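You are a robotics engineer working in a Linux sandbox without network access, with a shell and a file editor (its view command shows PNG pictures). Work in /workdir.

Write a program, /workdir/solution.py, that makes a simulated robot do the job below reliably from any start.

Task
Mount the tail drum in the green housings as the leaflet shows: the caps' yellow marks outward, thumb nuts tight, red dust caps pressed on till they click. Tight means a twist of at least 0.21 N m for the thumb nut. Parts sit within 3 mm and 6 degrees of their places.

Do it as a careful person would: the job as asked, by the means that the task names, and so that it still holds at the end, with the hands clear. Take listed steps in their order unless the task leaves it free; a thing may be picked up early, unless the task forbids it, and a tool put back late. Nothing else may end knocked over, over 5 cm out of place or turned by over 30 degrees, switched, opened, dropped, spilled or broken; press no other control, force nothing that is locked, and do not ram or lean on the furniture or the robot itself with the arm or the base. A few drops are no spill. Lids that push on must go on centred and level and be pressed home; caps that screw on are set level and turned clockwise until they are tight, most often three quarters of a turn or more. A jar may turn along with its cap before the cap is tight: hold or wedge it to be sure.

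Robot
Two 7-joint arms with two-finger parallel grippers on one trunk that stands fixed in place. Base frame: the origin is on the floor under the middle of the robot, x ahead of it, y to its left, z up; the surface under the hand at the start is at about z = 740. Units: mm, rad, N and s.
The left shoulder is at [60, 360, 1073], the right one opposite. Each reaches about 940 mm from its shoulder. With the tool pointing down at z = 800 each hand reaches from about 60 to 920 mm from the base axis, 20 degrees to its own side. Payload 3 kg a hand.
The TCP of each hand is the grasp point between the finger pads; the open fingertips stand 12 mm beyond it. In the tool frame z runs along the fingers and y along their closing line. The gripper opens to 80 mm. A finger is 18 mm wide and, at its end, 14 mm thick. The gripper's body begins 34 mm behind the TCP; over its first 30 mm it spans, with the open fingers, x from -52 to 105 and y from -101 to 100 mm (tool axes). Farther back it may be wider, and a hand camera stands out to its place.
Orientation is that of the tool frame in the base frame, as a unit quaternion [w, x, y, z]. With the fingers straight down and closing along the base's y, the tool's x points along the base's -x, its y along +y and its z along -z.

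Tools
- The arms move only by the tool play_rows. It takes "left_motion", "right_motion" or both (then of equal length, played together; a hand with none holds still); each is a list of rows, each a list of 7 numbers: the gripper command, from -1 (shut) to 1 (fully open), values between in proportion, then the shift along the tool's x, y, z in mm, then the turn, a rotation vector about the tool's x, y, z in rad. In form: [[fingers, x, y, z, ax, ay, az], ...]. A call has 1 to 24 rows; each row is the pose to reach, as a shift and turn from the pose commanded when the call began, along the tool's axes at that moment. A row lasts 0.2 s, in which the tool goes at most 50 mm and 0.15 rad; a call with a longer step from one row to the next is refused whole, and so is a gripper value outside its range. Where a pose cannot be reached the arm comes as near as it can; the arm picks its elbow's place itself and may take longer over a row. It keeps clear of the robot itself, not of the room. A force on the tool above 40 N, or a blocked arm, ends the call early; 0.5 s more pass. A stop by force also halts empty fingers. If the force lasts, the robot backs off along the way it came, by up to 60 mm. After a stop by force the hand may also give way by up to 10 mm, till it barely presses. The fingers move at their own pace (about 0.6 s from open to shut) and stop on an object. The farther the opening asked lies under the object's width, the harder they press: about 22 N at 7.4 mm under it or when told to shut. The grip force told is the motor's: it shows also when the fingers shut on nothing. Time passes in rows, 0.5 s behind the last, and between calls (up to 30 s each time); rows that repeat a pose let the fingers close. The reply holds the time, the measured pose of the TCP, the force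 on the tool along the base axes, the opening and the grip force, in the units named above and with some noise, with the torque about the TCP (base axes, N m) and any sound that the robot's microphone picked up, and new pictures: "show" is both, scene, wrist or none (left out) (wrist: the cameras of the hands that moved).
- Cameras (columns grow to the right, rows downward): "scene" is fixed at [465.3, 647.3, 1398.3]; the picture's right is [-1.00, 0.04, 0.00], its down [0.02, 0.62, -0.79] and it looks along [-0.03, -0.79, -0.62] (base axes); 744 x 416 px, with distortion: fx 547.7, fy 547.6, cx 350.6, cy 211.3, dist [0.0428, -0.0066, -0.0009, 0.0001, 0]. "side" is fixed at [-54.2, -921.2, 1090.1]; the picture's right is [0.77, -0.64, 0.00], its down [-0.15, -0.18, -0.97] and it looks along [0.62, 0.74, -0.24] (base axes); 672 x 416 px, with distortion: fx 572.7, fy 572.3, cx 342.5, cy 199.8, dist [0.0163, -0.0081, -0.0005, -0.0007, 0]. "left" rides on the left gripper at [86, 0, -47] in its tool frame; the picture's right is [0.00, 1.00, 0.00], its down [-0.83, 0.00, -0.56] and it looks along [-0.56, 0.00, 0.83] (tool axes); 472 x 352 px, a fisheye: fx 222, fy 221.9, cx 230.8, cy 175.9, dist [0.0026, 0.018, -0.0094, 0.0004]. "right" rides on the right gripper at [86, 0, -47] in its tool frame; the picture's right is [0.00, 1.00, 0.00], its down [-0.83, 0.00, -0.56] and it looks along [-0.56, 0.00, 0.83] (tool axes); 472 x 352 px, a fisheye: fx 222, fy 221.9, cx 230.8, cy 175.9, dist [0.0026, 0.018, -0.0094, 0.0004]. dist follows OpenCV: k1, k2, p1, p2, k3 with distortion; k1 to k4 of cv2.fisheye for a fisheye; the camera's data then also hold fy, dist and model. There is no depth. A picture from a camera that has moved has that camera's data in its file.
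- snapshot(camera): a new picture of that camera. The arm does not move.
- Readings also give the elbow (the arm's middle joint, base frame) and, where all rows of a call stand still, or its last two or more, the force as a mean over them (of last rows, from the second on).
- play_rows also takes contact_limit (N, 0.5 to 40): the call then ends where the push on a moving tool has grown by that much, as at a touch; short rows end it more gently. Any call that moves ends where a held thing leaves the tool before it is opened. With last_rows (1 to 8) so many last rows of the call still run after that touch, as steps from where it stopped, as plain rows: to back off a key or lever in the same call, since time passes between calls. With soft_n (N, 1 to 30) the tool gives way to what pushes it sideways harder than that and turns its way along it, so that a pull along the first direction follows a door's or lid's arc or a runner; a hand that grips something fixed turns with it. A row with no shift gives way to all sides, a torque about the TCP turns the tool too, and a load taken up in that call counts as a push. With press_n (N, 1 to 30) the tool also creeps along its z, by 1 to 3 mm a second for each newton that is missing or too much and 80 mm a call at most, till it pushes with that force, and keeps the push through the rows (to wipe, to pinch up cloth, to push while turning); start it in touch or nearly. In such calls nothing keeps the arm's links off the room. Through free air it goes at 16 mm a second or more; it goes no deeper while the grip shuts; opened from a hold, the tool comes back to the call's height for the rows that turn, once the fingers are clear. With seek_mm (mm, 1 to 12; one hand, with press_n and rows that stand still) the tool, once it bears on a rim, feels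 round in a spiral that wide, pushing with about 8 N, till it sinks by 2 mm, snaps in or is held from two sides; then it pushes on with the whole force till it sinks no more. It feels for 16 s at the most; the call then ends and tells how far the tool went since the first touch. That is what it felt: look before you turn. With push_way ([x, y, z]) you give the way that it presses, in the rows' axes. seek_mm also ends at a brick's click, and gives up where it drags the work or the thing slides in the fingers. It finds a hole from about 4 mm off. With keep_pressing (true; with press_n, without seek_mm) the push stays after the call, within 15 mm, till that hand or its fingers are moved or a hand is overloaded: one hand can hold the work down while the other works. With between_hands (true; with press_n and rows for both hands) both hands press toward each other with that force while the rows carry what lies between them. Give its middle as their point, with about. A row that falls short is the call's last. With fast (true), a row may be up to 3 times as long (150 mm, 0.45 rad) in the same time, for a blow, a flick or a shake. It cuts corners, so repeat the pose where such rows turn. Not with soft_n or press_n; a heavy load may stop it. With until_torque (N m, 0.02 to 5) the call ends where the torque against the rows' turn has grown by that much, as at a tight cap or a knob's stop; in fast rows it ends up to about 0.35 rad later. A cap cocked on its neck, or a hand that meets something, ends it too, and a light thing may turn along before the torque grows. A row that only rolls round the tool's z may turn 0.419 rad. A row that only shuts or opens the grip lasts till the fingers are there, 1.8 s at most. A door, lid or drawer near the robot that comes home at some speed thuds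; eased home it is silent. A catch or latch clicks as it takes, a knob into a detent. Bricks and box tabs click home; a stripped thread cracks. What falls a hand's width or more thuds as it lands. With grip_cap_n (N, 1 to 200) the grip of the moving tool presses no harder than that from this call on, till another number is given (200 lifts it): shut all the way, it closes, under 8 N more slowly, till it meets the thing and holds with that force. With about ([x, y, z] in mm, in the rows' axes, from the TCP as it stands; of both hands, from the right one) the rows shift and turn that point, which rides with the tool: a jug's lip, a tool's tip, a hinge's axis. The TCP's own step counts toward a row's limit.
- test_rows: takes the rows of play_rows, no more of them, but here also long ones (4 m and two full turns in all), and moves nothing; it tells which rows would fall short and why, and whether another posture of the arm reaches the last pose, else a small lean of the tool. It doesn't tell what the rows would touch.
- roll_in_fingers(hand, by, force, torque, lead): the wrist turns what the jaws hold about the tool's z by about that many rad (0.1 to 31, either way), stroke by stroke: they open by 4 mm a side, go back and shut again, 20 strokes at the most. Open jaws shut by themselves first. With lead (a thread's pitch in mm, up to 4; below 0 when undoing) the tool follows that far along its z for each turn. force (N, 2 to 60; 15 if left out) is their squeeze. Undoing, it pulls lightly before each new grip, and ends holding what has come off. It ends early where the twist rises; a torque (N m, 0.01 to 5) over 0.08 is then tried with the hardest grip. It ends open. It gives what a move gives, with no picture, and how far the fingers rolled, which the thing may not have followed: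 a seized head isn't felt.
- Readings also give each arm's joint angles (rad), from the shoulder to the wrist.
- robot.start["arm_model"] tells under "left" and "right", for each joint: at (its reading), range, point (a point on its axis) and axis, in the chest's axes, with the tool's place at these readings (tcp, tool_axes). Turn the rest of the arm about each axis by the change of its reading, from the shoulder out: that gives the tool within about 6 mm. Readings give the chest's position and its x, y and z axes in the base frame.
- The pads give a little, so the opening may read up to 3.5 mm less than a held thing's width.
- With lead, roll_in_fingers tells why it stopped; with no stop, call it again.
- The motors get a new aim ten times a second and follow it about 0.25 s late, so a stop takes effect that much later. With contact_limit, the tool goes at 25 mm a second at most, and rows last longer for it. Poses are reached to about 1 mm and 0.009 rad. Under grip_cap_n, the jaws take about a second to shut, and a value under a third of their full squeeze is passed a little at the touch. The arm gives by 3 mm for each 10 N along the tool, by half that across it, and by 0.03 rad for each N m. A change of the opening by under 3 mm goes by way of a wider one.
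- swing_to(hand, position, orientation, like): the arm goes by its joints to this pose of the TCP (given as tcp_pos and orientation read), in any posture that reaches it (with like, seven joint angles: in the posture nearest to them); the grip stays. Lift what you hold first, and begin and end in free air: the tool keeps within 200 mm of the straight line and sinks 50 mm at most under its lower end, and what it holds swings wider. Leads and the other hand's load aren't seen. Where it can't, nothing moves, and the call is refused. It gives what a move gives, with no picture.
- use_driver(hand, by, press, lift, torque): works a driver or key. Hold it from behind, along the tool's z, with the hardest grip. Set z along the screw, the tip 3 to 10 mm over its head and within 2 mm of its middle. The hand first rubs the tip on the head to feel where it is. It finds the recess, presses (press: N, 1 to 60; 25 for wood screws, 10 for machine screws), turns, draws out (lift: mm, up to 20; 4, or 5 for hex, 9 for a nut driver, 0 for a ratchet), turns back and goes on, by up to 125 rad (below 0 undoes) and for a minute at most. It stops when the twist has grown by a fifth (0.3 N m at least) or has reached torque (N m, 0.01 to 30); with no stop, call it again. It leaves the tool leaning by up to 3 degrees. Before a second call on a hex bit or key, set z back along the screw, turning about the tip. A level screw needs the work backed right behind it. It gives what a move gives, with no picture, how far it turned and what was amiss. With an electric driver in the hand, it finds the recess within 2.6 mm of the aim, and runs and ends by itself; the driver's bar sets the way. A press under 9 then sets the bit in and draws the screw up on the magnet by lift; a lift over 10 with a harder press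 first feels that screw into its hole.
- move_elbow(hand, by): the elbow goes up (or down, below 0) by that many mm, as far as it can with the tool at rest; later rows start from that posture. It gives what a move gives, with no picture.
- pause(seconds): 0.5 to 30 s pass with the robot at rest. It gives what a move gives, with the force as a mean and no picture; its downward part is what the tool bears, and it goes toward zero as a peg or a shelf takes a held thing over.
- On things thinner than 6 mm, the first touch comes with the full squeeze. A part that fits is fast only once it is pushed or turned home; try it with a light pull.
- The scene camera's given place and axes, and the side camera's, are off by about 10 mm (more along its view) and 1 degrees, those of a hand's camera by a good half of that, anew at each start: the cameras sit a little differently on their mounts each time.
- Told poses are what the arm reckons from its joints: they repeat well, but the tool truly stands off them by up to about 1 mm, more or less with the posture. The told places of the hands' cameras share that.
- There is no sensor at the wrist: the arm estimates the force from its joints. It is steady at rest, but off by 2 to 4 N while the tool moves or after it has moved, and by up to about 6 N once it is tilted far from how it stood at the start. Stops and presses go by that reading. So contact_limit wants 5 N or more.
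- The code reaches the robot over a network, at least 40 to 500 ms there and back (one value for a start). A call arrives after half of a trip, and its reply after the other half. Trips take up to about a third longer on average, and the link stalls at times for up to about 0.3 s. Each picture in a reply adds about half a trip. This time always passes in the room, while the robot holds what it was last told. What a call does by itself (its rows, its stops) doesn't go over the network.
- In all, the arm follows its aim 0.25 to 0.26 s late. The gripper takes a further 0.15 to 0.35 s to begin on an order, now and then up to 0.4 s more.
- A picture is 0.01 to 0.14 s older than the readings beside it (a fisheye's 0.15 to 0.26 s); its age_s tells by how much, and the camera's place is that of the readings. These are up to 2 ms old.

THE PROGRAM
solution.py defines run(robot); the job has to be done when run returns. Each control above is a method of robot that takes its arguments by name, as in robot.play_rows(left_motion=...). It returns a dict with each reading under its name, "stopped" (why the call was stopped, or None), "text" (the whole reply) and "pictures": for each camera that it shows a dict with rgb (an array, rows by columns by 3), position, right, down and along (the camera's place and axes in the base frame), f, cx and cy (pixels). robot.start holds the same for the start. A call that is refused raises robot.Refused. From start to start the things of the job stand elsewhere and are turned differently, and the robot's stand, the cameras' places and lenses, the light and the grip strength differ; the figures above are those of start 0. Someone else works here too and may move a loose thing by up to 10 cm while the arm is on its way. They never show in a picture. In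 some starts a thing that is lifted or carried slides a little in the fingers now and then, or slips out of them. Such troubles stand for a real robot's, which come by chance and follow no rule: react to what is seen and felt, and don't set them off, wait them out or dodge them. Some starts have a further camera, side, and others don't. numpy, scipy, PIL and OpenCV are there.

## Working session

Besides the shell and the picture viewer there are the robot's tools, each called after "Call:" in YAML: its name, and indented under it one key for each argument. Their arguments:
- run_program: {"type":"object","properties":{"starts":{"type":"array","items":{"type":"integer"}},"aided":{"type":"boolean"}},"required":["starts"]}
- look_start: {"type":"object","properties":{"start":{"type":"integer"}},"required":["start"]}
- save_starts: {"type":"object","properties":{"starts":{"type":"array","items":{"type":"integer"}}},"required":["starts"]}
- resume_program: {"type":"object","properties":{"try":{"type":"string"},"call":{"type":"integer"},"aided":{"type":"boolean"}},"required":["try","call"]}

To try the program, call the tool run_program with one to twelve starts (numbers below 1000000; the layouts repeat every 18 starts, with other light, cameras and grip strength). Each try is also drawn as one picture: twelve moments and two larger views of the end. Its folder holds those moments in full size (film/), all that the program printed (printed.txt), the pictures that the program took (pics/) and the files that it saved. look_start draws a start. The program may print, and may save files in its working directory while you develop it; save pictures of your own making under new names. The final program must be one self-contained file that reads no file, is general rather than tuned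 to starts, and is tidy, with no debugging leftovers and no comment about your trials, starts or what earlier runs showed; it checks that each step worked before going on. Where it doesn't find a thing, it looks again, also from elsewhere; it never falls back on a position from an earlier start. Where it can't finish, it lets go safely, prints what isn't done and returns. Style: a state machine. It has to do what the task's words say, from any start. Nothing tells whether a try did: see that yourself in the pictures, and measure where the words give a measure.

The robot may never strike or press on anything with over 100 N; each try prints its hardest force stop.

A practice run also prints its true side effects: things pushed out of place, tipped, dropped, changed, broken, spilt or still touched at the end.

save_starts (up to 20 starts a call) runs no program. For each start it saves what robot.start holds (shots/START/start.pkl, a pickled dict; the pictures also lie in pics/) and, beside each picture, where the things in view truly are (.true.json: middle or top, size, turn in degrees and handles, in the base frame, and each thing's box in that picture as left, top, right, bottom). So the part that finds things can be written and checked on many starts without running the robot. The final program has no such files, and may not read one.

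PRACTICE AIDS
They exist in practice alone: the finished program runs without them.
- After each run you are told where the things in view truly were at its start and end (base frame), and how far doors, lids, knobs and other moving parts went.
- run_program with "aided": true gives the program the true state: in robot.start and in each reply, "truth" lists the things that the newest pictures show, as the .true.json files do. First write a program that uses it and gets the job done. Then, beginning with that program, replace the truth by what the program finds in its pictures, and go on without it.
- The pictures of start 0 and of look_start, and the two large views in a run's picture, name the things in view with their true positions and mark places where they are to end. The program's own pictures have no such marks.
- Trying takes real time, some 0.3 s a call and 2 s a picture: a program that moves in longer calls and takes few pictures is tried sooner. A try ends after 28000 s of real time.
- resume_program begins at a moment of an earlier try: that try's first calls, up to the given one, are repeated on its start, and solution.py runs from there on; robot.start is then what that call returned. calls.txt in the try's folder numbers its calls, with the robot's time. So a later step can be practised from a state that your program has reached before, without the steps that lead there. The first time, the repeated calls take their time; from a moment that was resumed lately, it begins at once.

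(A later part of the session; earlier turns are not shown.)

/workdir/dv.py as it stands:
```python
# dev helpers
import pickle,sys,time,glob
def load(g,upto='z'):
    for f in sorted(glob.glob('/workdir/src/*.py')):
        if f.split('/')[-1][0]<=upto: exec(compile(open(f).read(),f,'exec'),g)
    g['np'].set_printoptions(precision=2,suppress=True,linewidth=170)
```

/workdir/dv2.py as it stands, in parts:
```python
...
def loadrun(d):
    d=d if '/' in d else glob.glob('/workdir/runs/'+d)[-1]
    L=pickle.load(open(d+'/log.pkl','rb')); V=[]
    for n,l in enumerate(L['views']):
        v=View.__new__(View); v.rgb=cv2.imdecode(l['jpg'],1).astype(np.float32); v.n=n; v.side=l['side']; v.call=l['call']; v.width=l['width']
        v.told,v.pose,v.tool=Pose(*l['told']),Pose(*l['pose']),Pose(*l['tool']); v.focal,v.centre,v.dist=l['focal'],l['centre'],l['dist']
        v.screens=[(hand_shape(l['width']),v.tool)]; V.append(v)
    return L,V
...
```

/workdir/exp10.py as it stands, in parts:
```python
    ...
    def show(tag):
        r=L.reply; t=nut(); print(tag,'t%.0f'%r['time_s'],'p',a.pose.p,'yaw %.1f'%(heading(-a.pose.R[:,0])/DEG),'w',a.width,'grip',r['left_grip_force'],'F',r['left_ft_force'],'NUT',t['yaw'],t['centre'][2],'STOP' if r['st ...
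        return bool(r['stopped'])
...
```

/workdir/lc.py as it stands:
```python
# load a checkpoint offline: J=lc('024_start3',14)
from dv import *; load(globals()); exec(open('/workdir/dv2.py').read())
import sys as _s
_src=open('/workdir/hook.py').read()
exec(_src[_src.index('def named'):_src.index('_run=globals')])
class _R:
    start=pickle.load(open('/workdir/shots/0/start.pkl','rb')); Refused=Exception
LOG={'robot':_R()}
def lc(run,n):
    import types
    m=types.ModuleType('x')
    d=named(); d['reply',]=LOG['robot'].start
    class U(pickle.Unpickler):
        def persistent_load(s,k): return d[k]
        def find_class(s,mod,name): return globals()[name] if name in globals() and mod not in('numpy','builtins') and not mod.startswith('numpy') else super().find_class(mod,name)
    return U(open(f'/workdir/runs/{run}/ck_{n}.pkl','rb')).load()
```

Call:
resume_program:
  try: "runs/052_start72"
  call: 259
  aided: true

```text
start 72: the program ran to its end; ended at 1588 s after 574 calls; force stops 1, the hardest at 40 N; side effects: none; picture: runs/053_start72/film.png
truly, at the start (base frame, mm): tail drum middle [415.0, -58.0, 786.0], turned -93.0 degrees; drum shaft middle [407.0, -218.0, 768.0], turned -93.0 degrees; brass spacer middle [476.0, 193.0, 753.0], turned -19.0 degrees; ball bearing middle [320.0, -119.0, 760.0], turned 147.0 degrees; end disc middle [396.0, 107.0, 780.0], turned -85.0 degrees; housing cap middle [602.0, 171.0, 763.0], turned 97.0 degrees; brass spacer middle [603.0, -478.0, 753.0], turned 124.0 degrees; ball bearing middle [497.0, -475.0, 760.0], turned -78.0 degrees; end disc middle [383.0, -445.0, 780.0], turned -77.0 degrees; housing cap middle [699.0, -443.0, 763.0], turned 166.0 degrees; dust cap middle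 [326.0, 173.0, 748.0], turned 107.0 degrees; thumb nut middle [426.0, 36.0, 747.0], turned -176.0 degrees; thumb nut middle [588.0, 34.0, 747.0], turned -27.0 degrees; dust cap middle [669.0, -208.0, 748.0], turned -77.0 degrees; thumb nut middle [556.0, -302.0, 747.0], turned -168.0 degrees; thumb nut middle [490.0, -380.0, 747.0], turned 74.0 degrees
truly, at the end (base frame, mm): tail drum middle [560.0, -129.0, 783.0], turned -90.0 degrees; drum shaft middle [560.0, -130.0, 783.0], turned 90.0 degrees; brass spacer middle [560.0, -79.0, 783.0], turned 90.0 degrees; ball bearing middle [560.0, -59.0, 784.0], turned -90.0 degrees; end disc middle [560.0, -46.0, 784.0], turned -90.0 degrees; housing cap middle [560.0, -54.0, 807.0], turned 90.0 degrees; brass spacer middle [560.0, -180.0, 783.0], turned 90.0 degrees; ball bearing middle [560.0, -201.0, 784.0], turned -90.0 degrees; end disc middle [560.0, -213.0, 784.0], turned -90.0 degrees; housing cap middle [655.0, -395.0, 756.0], turned -59.0 degrees; dust cap middle [326.0, 173.0, 748.0], turned 107.0 degrees; thumb nut middle [426.0, 36.0, 747.0], turned -176.0 degrees; thumb nut middle [588.0, 34.0, 747.0], turned -27.0 degrees; dust cap middle [669.0, -208.0, 748.0], turned -77.0 degrees; thumb nut middle [556.0, -302.0, 747.0], turned -168.0 degrees; thumb nut middle [490.0, -380.0, 747.0], turned 74.0 degrees
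```

Call:
resume_program:
  try: "runs/052_start65"
  call: 266
  aided: true

```text
start 65: the program ran to its end; ended at 772 s after 130 calls; force stops 6, the hardest at 40 N; side effects: none; picture: runs/054_start65/film.png
truly, at the start (base frame, mm): tail drum middle [411.0, 219.0, 768.0], turned -100.0 degrees; drum shaft middle [343.0, -162.0, 768.0], turned -87.0 degrees; brass spacer middle [602.0, 221.0, 753.0], turned -24.0 degrees; ball bearing middle [593.0, 129.0, 760.0], turned -105.0 degrees; end disc middle [353.0, 74.0, 780.0], turned -91.0 degrees; housing cap middle [487.0, 75.0, 763.0], turned 102.0 degrees; brass spacer middle [375.0, -301.0, 753.0], turned 37.0 degrees; ball bearing middle [285.0, -482.0, 760.0], turned 66.0 degrees; end disc middle [355.0, -442.0, 780.0], turned -92.0 degrees; housing cap middle [477.0, -403.0, 763.0], turned 166.0 degrees; dust cap middle [371.0, 228.0, 748.0], turned 84.0 degrees; thumb nut middle [350.0, 232.0, 747.0], turned -30.0 degrees; thumb nut middle [522.0, 225.0, 747.0], turned -144.0 degrees; dust cap middle [454.0, -271.0, 748.0], turned 44.0 degrees; thumb nut middle [627.0, -110.0, 747.0], turned -108.0 degrees; thumb nut middle [289.0, -327.0, 747.0], turned -131.0 degrees
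truly, at the end (base frame, mm): tail drum middle [510.0, -129.0, 783.0], turned -90.0 degrees; drum shaft middle [510.0, -130.0, 783.0], turned 90.0 degrees; brass spacer middle [510.0, -78.0, 783.0], turned -90.0 degrees; ball bearing middle [510.0, -201.0, 784.0], turned 90.0 degrees; end disc middle [510.0, -47.0, 784.0], turned -90.0 degrees; housing cap middle [488.0, 11.0, 756.0], turned -147.0 degrees; brass spacer middle [510.0, -180.0, 783.0], turned -90.0 degrees; ball bearing middle [510.0, -59.0, 784.0], turned -90.0 degrees; end disc middle [510.0, -213.0, 784.0], turned -90.0 degrees; housing cap middle [510.0, -54.0, 807.0], turned 90.0 degrees; dust cap middle [371.0, 228.0, 748.0], turned 84.0 degrees; thumb nut middle [350.0, 232.0, 747.0], turned -30.0 degrees; thumb nut middle [522.0, 225.0, 747.0], turned -144.0 degrees; dust cap middle [454.0, -271.0, 748.0], turned 44.0 degrees; thumb nut middle [627.0, -110.0, 747.0], turned -108.0 degrees; thumb nut middle [289.0, -327.0, 747.0], turned -131.0 degrees
```

```bash
cd /workdir && cut -c1-230 runs/053_start72/printed.txt | grep -v "^ *$" | head -50; echo; cut -c1-230 runs/054_start65/printed.txt | grep -v "^ *$" | head -40
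```

```text
STATE RECOVER t480 call 259 j [[-0.0, -0.6, -0.3], [-0.0, 0.4, -0.1]]
stock [ 560.22 -129.29  784.07] cap(729,-446,755)0.67 nut(491,-379,747)0.69 nut(587,33,747)0.68 nut(425,36,747)0.68 nut(557,-301,747)0.66 dust cap(326,172,748)0.67 dust cap(669,-206,748)0.60
STATE CAPS t491 call 263 j [[0.5, 0.2, 0.2], [-0.0, -0.1, -0.2]]
AGAIN cap [ 729.4  -446.47  755.97] -> (array([ 729.31, -446.99,  755.89]), array([ 0.94, -0.35,  0.  ]), 0.62)
pick right cap cost 5.8 False [ 729.31 -446.99  755.89] moved [-0.09 -0.51 -0.08] merit 0.62 w 30.7 None t514
pick right cap cost 5.8 False [ 729.53 -446.84  755.47] moved [ 0.22  0.15 -0.42] merit 0.62 w 30.7 None t519
pick right cap cost 5.8 False [ 729.32 -446.85  755.39] moved [-0.21 -0.01 -0.09] merit 0.63 w 30.7 None t522
pick right cap cost 5.8 False [ 729.47 -446.74  755.47] moved [0.15 0.11 0.08] merit 0.62 w 30.7 None t524
pick right cap cost 5.8 True [ 730.11 -446.16  755.25] moved [ 0.64  0.58 -0.22] merit 0.65 w 22.1 [34.48  0.    6.64] t534
   hold v16 cap  [34.48  0.    6.64] firm [ 0.02 -0.39  0.01] free [ 0.1  -0.39  0.03] ax [0.01 0.   0.  ] 0.22
FERRY put down cap [ 648.13 -373.3   756.47]
AGAIN cap [ 648.13 -373.3   756.47] -> (array([ 639.28, -369.27,  756.02]), array([ 0.87, -0.5 ,  0.  ]), 0.55)
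pick right cap cost 5.7 False [ 639.28 -369.27  756.02] moved [-8.85  4.03 -0.46] merit 0.55 w 31.0 None t550
pick right cap cost 5.7 False [ 638.83 -368.33  755.78] moved [-0.45  0.94 -0.24] merit 0.67 w 31.0 None t554
pick right cap cost 5.7 False [ 638.91 -368.43  755.61] moved [ 0.08 -0.1  -0.17] merit 0.64 w 31.0 None t557
pick right cap cost 5.7 True [ 639.09 -368.27  755.49] moved [ 0.17  0.16 -0.12] merit 0.63 w 22.1 [34.9  0.   5.8] t567
   hold v24 cap  [34.9  0.   5.8] firm [ 0.02 -0.36  0.05] free [-0.16 -0.4   0.37] ax [-0.03  0.    0.  ] 0.24
FERRY put down cap [ 516.42 -457.41  756.63]
AGAIN cap [ 516.42 -457.41  756.63] -> (array([ 511.82, -447.18,  755.86]), array([ 0.5 , -0.86,  0.  ]), 0.58)
pick right cap cost 5.7 False [ 511.82 -447.18  755.86] moved [-4.61 10.23 -0.77] merit 0.58 w 31.0 None t583
pick right cap cost 5.7 True [ 512.24 -446.61  755.67] moved [ 0.42  0.57 -0.19] merit 0.59 w 22.1 [-33.09   0.     7.02] t595
   hold v30 cap  [-33.09   0.     7.02] firm [ 0.14 -0.29 -0.02] free [-0.11 -0.29  0.73] ax [-0.02  0.    0.01] 0.24
FERRY put down cap [ 672.5  -374.49  756.54]
AGAIN cap [ 672.5  -374.49  756.54] -> (array([ 668.18, -364.93,  755.99]), array([ 0.5 , -0.87,  0.  ]), 0.55)
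pick right cap cost 1.6 False [ 668.18 -364.93  755.99] moved [-4.32  9.56 -0.55] merit 0.55 w 16.1 None t618
TROUBLE While fitting the caps: no cap could be taken. t618 call 335 views 34
   truth drum(560,-129,783|-90,4) shaft(560,-130,783|90,155) spacer(560,-79,783|90,173) bearing(560,-59,784|-90,175) disc(560,-46,784|-90,1) cap(560,-54,807|90,0) spacer(560,-180,783|90,167) bearing(560,-201,784|-90,177) disc(560,
STATE RECOVER t618 call 335 j [[0.0, -0.6, -0.3], [0.4, 0.5, -0.4]]
   base v34 [ 561.41 -129.03  784.74] 0.16 0.76 1
   find v34 right cap None 0.30
   base v35 [ 561.52 -129.06  784.72] 0.17 0.76 2
   find v35 right cap None 0.33
   base v36 [ 561.54 -129.18  784.83] 0.17 0.75 2
   find v36 right cap None 0.24
stock [ 560.2  -129.51  784.16] cap(667,-364,756)0.52 nut(587,33,747)0.69 nut(425,35,747)0.67 nut(491,-379,747)0.67 nut(557,-301,747)0.62 dust cap(326,173,747)0.65 dust cap(669,-207,748)0.61
STATE CAPS t636 call 344 j [[0.5, 0.0, 0.3], [0.3, -0.5, -0.6]]
   [352 t663] swing_to  []
   SWING right [ 664.1 -410.1  959. ] [-0.042, 0.386, -0.044, 1.806, 0.007, 1.124, -0.077]
AGAIN cap [ 667.48 -364.43  756.32] -> (array([ 667.47, -364.32,  755.88]), array([ 0.5 , -0.87, -0.  ]), 0.62)
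pick right cap cost 1.6 False [ 667.47 -364.32  755.88] moved [-0.01  0.11 -0.44] merit 0.62 w 16.1 None t665
pick right cap cost 1.6 False [ 666.65 -363.72  755.59] moved [-0.82  0.6  -0.29] merit 0.59 w 15.6 None t681
   [367 t695] play_rows stopped in row 15 (right hand): TOUCH []
   [369 t698] play_rows stopped in row 4 (right hand): TOUCH []
pick right cap cost 2.2 False [ 668.61 -363.54  755.55] moved [ 1.96  0.19 -0.04] merit 0.48 w 15.6 None t699
TROUBLE While fitting the caps: the cap slipped out of the fingers. t714 call 377 views 55
   truth drum(560,-129,783|-90,4) shaft(560,-130,783|90,155) spacer(560,-79,783|90,173) bearing(560,-59,784|-90,175) disc(560,-46,784|-90,1) cap(560,-54,807|90,0) spacer(560,-180,783|90,167) bearing(560,-201,784|-90,177) disc(560,
STATE RECOVER t714 call 377 j [[0.1, -0.7, -0.4], [-0.1, 0.6, 0.0]]
   base v55 [ 561.5  -128.84  784.89] 0.18 0.75 1
   find v55 right cap None 0.24
   base v56 [ 561.46 -128.99  784.85] 0.16 0.75 2

STATE RECOVER t487 call 266 j [[0.7, 0.3, -0.1], [-0.5, -0.6, 0.2]]
stock [ 510.37 -129.96  784.28] cap(478,-403,740)0.60 cap(484,33,756)0.45 nut(350,231,747)0.71 nut(521,223,747)0.68 nut(289,-327,747)0.67 nut(627,-109,747)0.66 dust cap(455,-271,748)0.68 dust cap(371,227,747)0.64
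STATE CAPS t501 call 272 j [[0.4, -0.1, 0.4], [-0.7, -0.6, 0.3]]
pick right cap cost 0.8 True [ 478.9  -403.9   739.74] moved [ 0.49 -0.11 -0.39] merit 0.65 w 32.0 [-0.55  0.   28.12] t528
   hold v10 cap  [-0.55  0.   28.12] firm [-0.28 -0.19 -0.16] free [-0.38 -0.1  -0.28] ax [0.1  0.01 0.  ] 0.79
   base v10 [ 511.6  -129.93  785.14] 0.22 0.78 1
   hold v11 cap  [-0.55  0.   28.12] firm [-0.31 -0.2  -0.2 ] free [-0.41 -0.1  -0.36] ax [0.13 0.01 0.  ] 0.79
   base v11 [ 511.57 -129.78  785.3 ] 0.24 0.76 2
   lowered cap -1.5
STATE CHECK t543 call 289 j [[-0.0, -0.6, -0.3], [0.0, 0.4, 0.6]]
   base v12 [ 511.87 -129.62  785.02] 0.20 0.65 1
   find v12 left cap [ 0.84 -0.32 -0.91] 0.76
STATE CAPS t544 call 290 j [[-0.0, -0.6, -0.3], [0.0, 0.4, 0.6]]
   [294 t553] swing_to  []
   SWING right [496.5 -37.4 951.7] [0.021, 0.124, 0.56, 2.32, 0.503, 0.621, -1.55]
AGAIN cap [484.75  33.19 756.21] -> (array([486.65,  33.  , 755.97]), array([ 0.14, -0.99, -0.  ]), 0.48)
pick right cap cost 17.0 False [486.65  33.   755.97] moved [ 1.9  -0.19 -0.24] merit 0.48 w 15.8 None t558
   [300 t562] play_rows stopped in row 15 (right hand): the force on the tool passed its limit at 40 N (the readings are from after the stop) []
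TROUBLE While fitting the caps: a move was stopped in row 15 (right hand): the force on the tool passed its limit at 40 N (the readings are from after the stop); the commanded pose is now the measured one. t562 call 300 views 16
   truth drum(510,-129,783|-90,176) shaft(510,-130,783|90,174) spacer(510,-78,783|-90,165) bearing(510,-201,784|90,170) disc(510,-47,784|-90,3) cap(488,11,756|-147,90) spacer(510,-180,783|-90,172) bearing(510,-59,784|-90,174) disc
STATE RECOVER t562 call 300 j [[-0.0, -0.6, -0.3], [-0.0, 0.5, 0.6]]
   [304 t568] swing_to  []
   SWING right [ 378.2 -449.4 1010. ] [-0.401, -0.623, 0.134, 2.824, 0.096, 0.937, -0.693]
   base v16 [ 511.29 -130.3   785.4 ] 0.22 0.77 1
   find v16 right cap None 0.28
   base v17 [ 511.28 -130.23  785.48] 0.23 0.78 2
   find v17 right cap None 0.28
   base v18 [ 511.46 -130.06  785.37] 0.24 0.77 2
   find v18 right cap None 0.27
stock [ 510.59 -130.01  784.17] cap(485,32,755)0.52 nut(522,224,747)0.71 nut(350,231,747)0.69 nut(289,-327,747)0.62 nut(627,-109,747)0.61 dust cap(454,-271,748)0.67 dust cap(371,226,747)0.65
STATE CAPS t584 call 313 j [[0.5, 0.0, 0.3], [-0.6, -0.4, 0.3]]
AGAIN cap [485.49  32.5  755.98] -> (array([486.39,  33.28, 756.1 ]), array([ 0.14, -0.99, -0.  ]), 0.48)
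pick right cap cost 16.5 False [486.39  33.28 756.1 ] moved [0.91 0.77 0.12] merit 0.48 w 15.8 None t607
   [323 t611] play_rows stopped in row 15 (right hand): the force on the tool passed its limit at 40 N (the readings are from after the stop) []
TROUBLE While fitting the caps: a move was stopped in row 15 (right hand): the force on the tool passed its limit at 40 N (the readings are from after the stop); the commanded pose is now the measured one. t611 call 323 views 30
   truth drum(510,-129,783|-90,176) shaft(510,-130,783|90,174) spacer(510,-78,783|-90,165) bearing(510,-201,784|90,170) disc(510,-47,784|-90,3) cap(488,11,756|-147,90) spacer(510,-180,783|-90,172) bearing(510,-59,784|-90,174) disc
STATE RECOVER t611 call 323 j [[0.0, -0.6, -0.3], [0.3, 0.4, 0.3]]
   base v30 [ 511.19 -130.08  785.37] 0.27 0.77 1
   find v30 right cap None 0.29
   base v31 [ 511.12 -130.24  785.31] 0.29 0.76 2
```

```bash
cd /workdir && cut -c1-200 runs/053_start72/printed.txt | grep -v "^ *$\|base v\|find v\|truth\|^stock" | sed -n 37,100p; python -c "
exec(open('/workdir/lc.py').read())
L,V=loadrun('053_start72')
show('053_start72',[14,15,16,50,51,52,53,54])
"
```

```text
STATE RECOVER t714 call 377 j [[0.1, -0.7, -0.4], [-0.1, 0.6, 0.0]]
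STATE CAPS t732 call 387 j [[0.6, 0.1, 0.2], [-0.2, -0.2, -0.1]]
AGAIN cap [ 666.57 -355.06  756.17] -> (array([ 666.82, -354.68,  756.09]), array([ 0.54, -0.84,  0.  ]), 0.63)
pick right cap cost 5.7 False [ 666.82 -354.68  756.09] moved [ 0.25  0.38 -0.08] merit 0.63 w 31.0 None t750
pick right cap cost 5.7 True [ 667.09 -354.17  756.07] moved [ 0.26  0.51 -0.01] merit 0.58 w 22.1 [-33.46   0.     5.94] t761
   hold v71 cap  [-33.46   0.     5.94] firm [ 0.16 -0.35  0.13] free [-0.32 -0.25  0.98] ax [-0.02  0.    0.  ] 0.19
   [405 t768] play_rows stopped in row 3 (right hand): TOUCH []
FERRY put down cap [ 576.24 -445.89  758.52]
AGAIN cap [ 576.24 -445.89  758.52] -> (array([ 571.8 , -436.12,  755.86]), array([ 0.5 , -0.86,  0.  ]), 0.6)
pick right cap cost 5.7 False [ 571.8  -436.12  755.86] moved [-4.44  9.77 -2.66] merit 0.60 w 31.0 None t780
pick right cap cost 2.1 False [ 571.45 -435.85  755.67] moved [-0.35  0.26 -0.19] merit 0.46 w 15.6 None t793
pick right cap cost 5.7 True [ 573.33 -434.86  755.93] moved [1.88 1.   0.26] merit 0.61 w 22.1 [-32.84   0.     6.22] t806
   hold v79 cap  [-32.84   0.     6.22] firm [ 0.09 -0.31  0.06] free [-0.37 -0.27  0.75] ax [-0.02  0.    0.  ] 0.20
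FERRY put down cap [ 720.88 -469.76  756.15]
AGAIN cap [ 720.88 -469.76  756.15] -> (array([ 722.02, -458.13,  756.03]), array([-0., -1., -0.]), 0.5)
pick right cap cost 1.3 False [ 722.02 -458.13  756.03] moved [ 1.13 11.62 -0.12] merit 0.50 w 16.1 None t828
pick right cap cost 1.3 False [ 721.35 -456.38  755.88] moved [-0.66  1.75 -0.15] merit 0.58 w 15.6 None t842
pick right cap cost 2.5 False [ 723.85 -457.29  755.76] moved [ 2.5  -0.91 -0.12] merit 0.46 w 15.6 None t860
pick right cap cost 5.8 True [ 725.58 -456.34  755.73] moved [ 1.73  0.95 -0.03] merit 0.61 w 22.1 [-33.86   0.     6.53] t873
   hold v89 cap  [-33.86   0.     6.53] firm [-0.01 -0.36 -0.01] free [-0.06 -0.37  0.72] ax [-0.01  0.    0.  ] 0.23
FERRY put down cap [ 565.33 -398.37  755.53]
AGAIN cap [ 565.33 -398.37  755.53] -> (array([ 560.3 , -388.54,  755.87]), array([ 0.5 , -0.87,  0.  ]), 0.57)
pick right cap cost 1.6 False [ 560.3  -388.54  755.87] moved [-5.03  9.83  0.34] merit 0.57 w 16.1 None t896
pick right cap cost 1.6 False [ 558.97 -387.91  755.72] moved [-1.33  0.63 -0.16] merit 0.58 w 16.6 None t911
pick right cap cost 2.1 False [ 560.73 -387.87  755.65] moved [ 1.76  0.04 -0.07] merit 0.47 w 15.6 None t929
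TROUBLE While fitting the caps: no cap could be taken. t929 call 488 views 97
STATE RECOVER t929 call 488 j [[0.1, -0.6, -0.4], [0.1, 0.8, -0.5]]
   [496 t942] swing_to  []
   SWING right [ 561.  -206.3  960.2] [0.354, 0.079, -0.056, 2.281, -0.002, 0.782, 0.291]
STATE CAPS t951 call 500 j [[0.7, 0.2, 0.0], [-0.1, -0.1, -0.2]]
AGAIN cap [ 562.53 -387.11  756.05] -> (array([ 562.29, -387.38,  755.98]), array([ 0.52, -0.86, -0.  ]), 0.61)
pick right cap cost 5.7 False [ 562.29 -387.38  755.98] moved [-0.24 -0.27 -0.08] merit 0.61 w 30.7 None t970
pick right cap cost 5.7 True [ 562.49 -387.53  755.77] moved [ 0.2  -0.16 -0.21] merit 0.61 w 22.1 [-33.56   0.     6.26] t982
   hold v113 cap  [-33.56   0.     6.26] firm [ 0.15 -0.27 -0.08] free [ 0.54 -0.23 -0.41] ax [-0.01  0.    0.  ] 0.23
FERRY put down cap [ 720.8  -410.49  756.22]
AGAIN cap [ 720.8  -410.49  756.22] -> (array([ 716.16, -400.17,  755.95]), array([ 0.5 , -0.87,  0.  ]), 0.58)
pick right cap cost 1.8 False [ 716.16 -400.17  755.95] moved [-4.63 10.32 -0.27] merit 0.58 w 16.1 None t1003
pick right cap cost 1.6 False [ 714.79 -399.46  755.67] moved [-1.38  0.71 -0.28] merit 0.61 w 16.6 None t1018
pick right cap cost 5.7 True [ 717.43 -399.2   755.75] moved [2.64 0.26 0.08] merit 0.59 w 22.1 [-33.25   0.     4.88] t1031
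   hold v121 cap  [-33.25   0.     4.88] firm [ 0.09 -0.26 -0.1 ] free [ 0.29 -0.27  0.38] ax [-0.01  0.    0.  ] 0.24
FERRY put down cap [ 480.61 -469.07  756.36]
AGAIN cap [ 480.61 -469.07  756.36] -> (array([ 487.49, -458.63,  755.91]), array([-0.51, -0.86, -0.  ]), 0.45)
pick right cap cost 6.0 False [ 487.49 -458.63  755.91] moved [ 6.89 10.45 -0.44] merit 0.45 w 31.0 None t1048
pick right cap cost 6.0 True [ 488.48 -458.89  755.87] moved [ 0.99 -0.26 -0.04] merit 0.61 w 22.1 [-34.13   0.     6.44] t1059
   hold v127 cap  [-34.13   0.     6.44] firm [ 0.01 -0.3  -0.  ] free [ 0.69 -0.29  0.95] ax [-0.01  0.    0.  ] 0.23
FERRY put down cap [ 576.5  -397.54  758.15]
AGAIN cap [ 576.5  -397.54  758.15] -> (array([ 571.12, -388.04,  755.92]), array([ 0.51, -0.86,  0.  ]), 0.58)
pick right cap cost 1.6 False [ 571.12 -388.04  755.92] moved [-5.38  9.5  -2.23] merit 0.58 w 16.1 None t1082
pick right cap cost 5.7 True [ 571.27 -387.63  755.68] moved [ 0.16  0.41 -0.24] merit 0.60 w 22.1 [-32.43   0.     6.41] t1093
   hold v133 cap  [-32.43   0.     6.41] firm [ 0.14 -0.34  0.05] free [-0.28 -0.4   0.95] ax [-0.01  0.    0.  ] 0.21
FERRY put down cap [ 719.84 -421.85  755.99]
AGAIN cap [ 719.84 -421.85  755.99] -> (array([ 715.6 , -411.82,  755.88]), array([ 0.5 , -0.87,  0.  ]), 0.58)
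pick right cap cost 1.9 False [ 715.6  -411.82  755.88] moved [-4.24 10.03 -0.12] merit 0.58 w 16.1 None t1115
pick right cap cost 5.7 True [ 715.77 -411.36  755.9 ] moved [0.17 0.46 0.02] merit 0.60 w 22.1 [-32.19   0.     6.48] t1126
   hold v139 cap  [-32.19   0.     6.48] firm [ 0.19 -0.28 -0.04] free [ 0.44 -0.23 -0.1 ] ax [-0.01  0.    0.  ] 0.22
FERRY put down cap [ 624.3  -361.63  756.19]
   [605 t1148] swing_to  []
   SWING right [ 622.5 -407.6  960. ] [-0.08, 0.267, 0.0, 1.981, -0.017, 1.066, -0.077]
AGAIN cap [ 624.3  -361.63  756.19] -> (array([ 619.44, -352.06,  755.89]), array([ 0.51, -0.86,  0.  ]), 0.55)
pick right cap cost 1.6 False [ 619.44 -352.06  755.89] moved [-4.86  9.57 -0.3 ] merit 0.55 w 16.1 None t1150
TROUBLE While fitting the caps: no cap could be taken. t1150 call 607 views 143
STATE RECOVER t1150 call 607 j [[0.2, -0.7, -0.5], [0.0, 0.3, 0.1]]
STATE CAPS t1168 call 616 j [[0.7, 0.0, 0.1], [-0.2, -0.4, -0.1]]
   [624 t1196] swing_to  []
```

View /workdir/v/a.png

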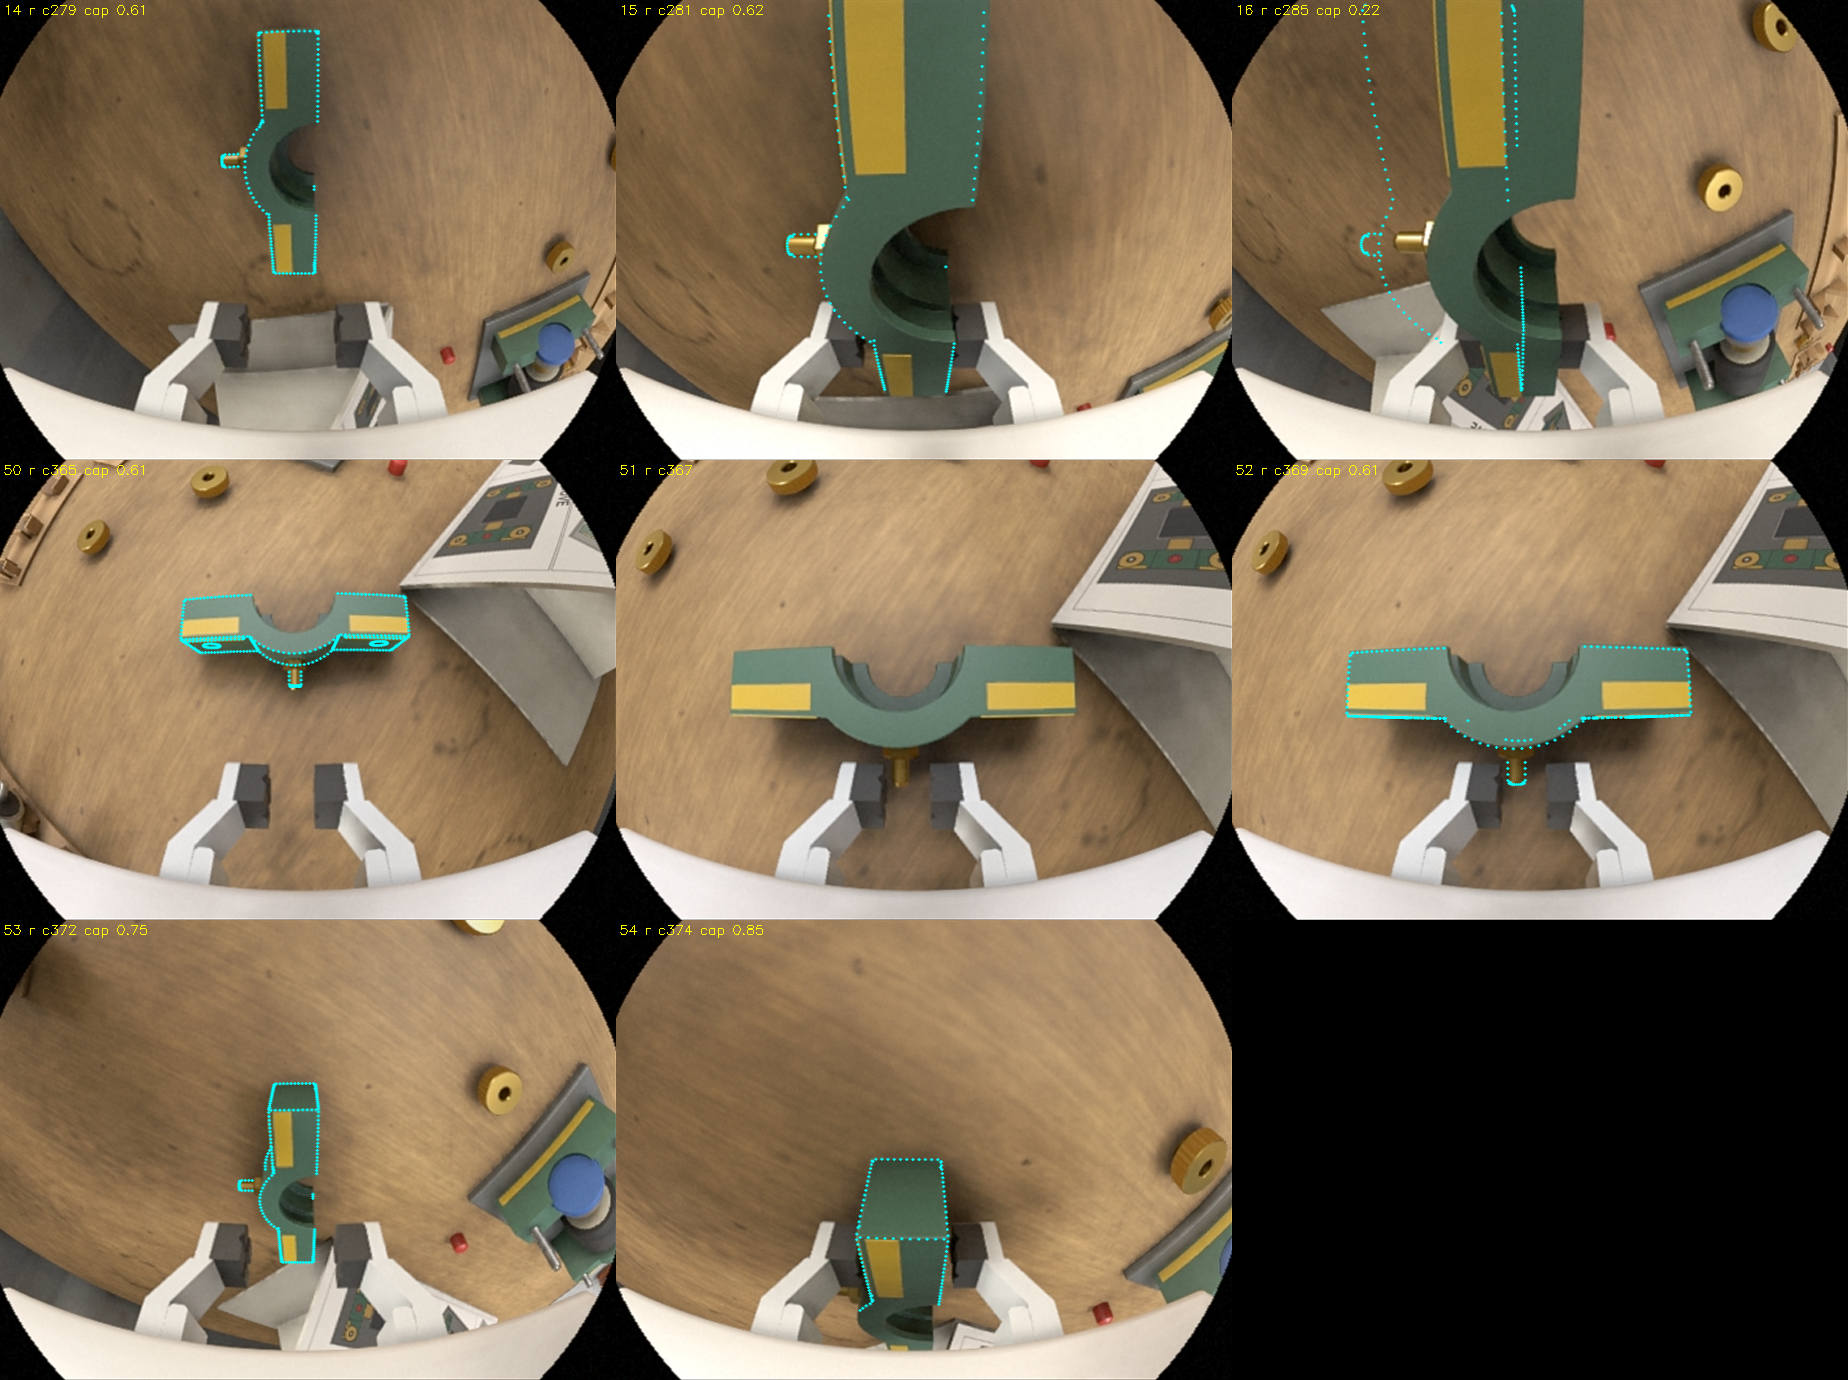

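```bash
cd /workdir && sed -n 352,372p runs/053_start72/calls.txt | cut -c1-260; python -c "
exec(open('/workdir/lc.py').read())
L,V=loadrun('053_start72')
show('053_start72',[45,46,47,48,49,50],) 
for i in (45,46,47,48,49,50,51,52): print(i,L['views'][i]['call'],L['views'][i]['tool'][0],L['views'][i]['tool'][1][:,2],L['views'][i]['width'])
"
```

```text
352 663.2 s swing_to
353 663.4 s test_rows
354 665.2 s play_rows
355 666.0 s test_rows
356 671.5 s play_rows
357 672.3 s play_rows
358 673.3 s play_rows
359 677.0 s play_rows
360 678.5 s play_rows
361 679.9 s play_rows
362 681.4 s play_rows
363 681.5 s test_rows
364 687.0 s play_rows
365 690.6 s play_rows
366 691.6 s play_rows
367 695.2 s play_rows
368 696.1 s play_rows
369 697.5 s play_rows
370 699.0 s play_rows
371 699.2 s test_rows
372 704.6 s play_rows
45 348 [ 706.09 -426.44  821.53] [-0.18  0.33 -0.93] 16.1
46 350 [ 665.62 -409.69  856.41] [-0.17  0.   -0.98] 16.1
47 354 [ 667.89 -319.06  855.46] [-0.18  0.   -0.98] 16.1
48 357 [ 704.12 -426.33  820.81] [-0.18  0.32 -0.93] 16.1
49 359 [ 691.6  -402.54  755.82] [-0.19  0.32 -0.93] 16.1
50 365 [ 713.1  -440.25  812.45] [-0.32  0.55 -0.77] 15.6
51 367 [ 695.67 -404.59  764.13] [-0.33  0.56 -0.76] 15.6
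52 369 [ 695.74 -404.19  764.12] [-0.33  0.56 -0.76] 15.6
```

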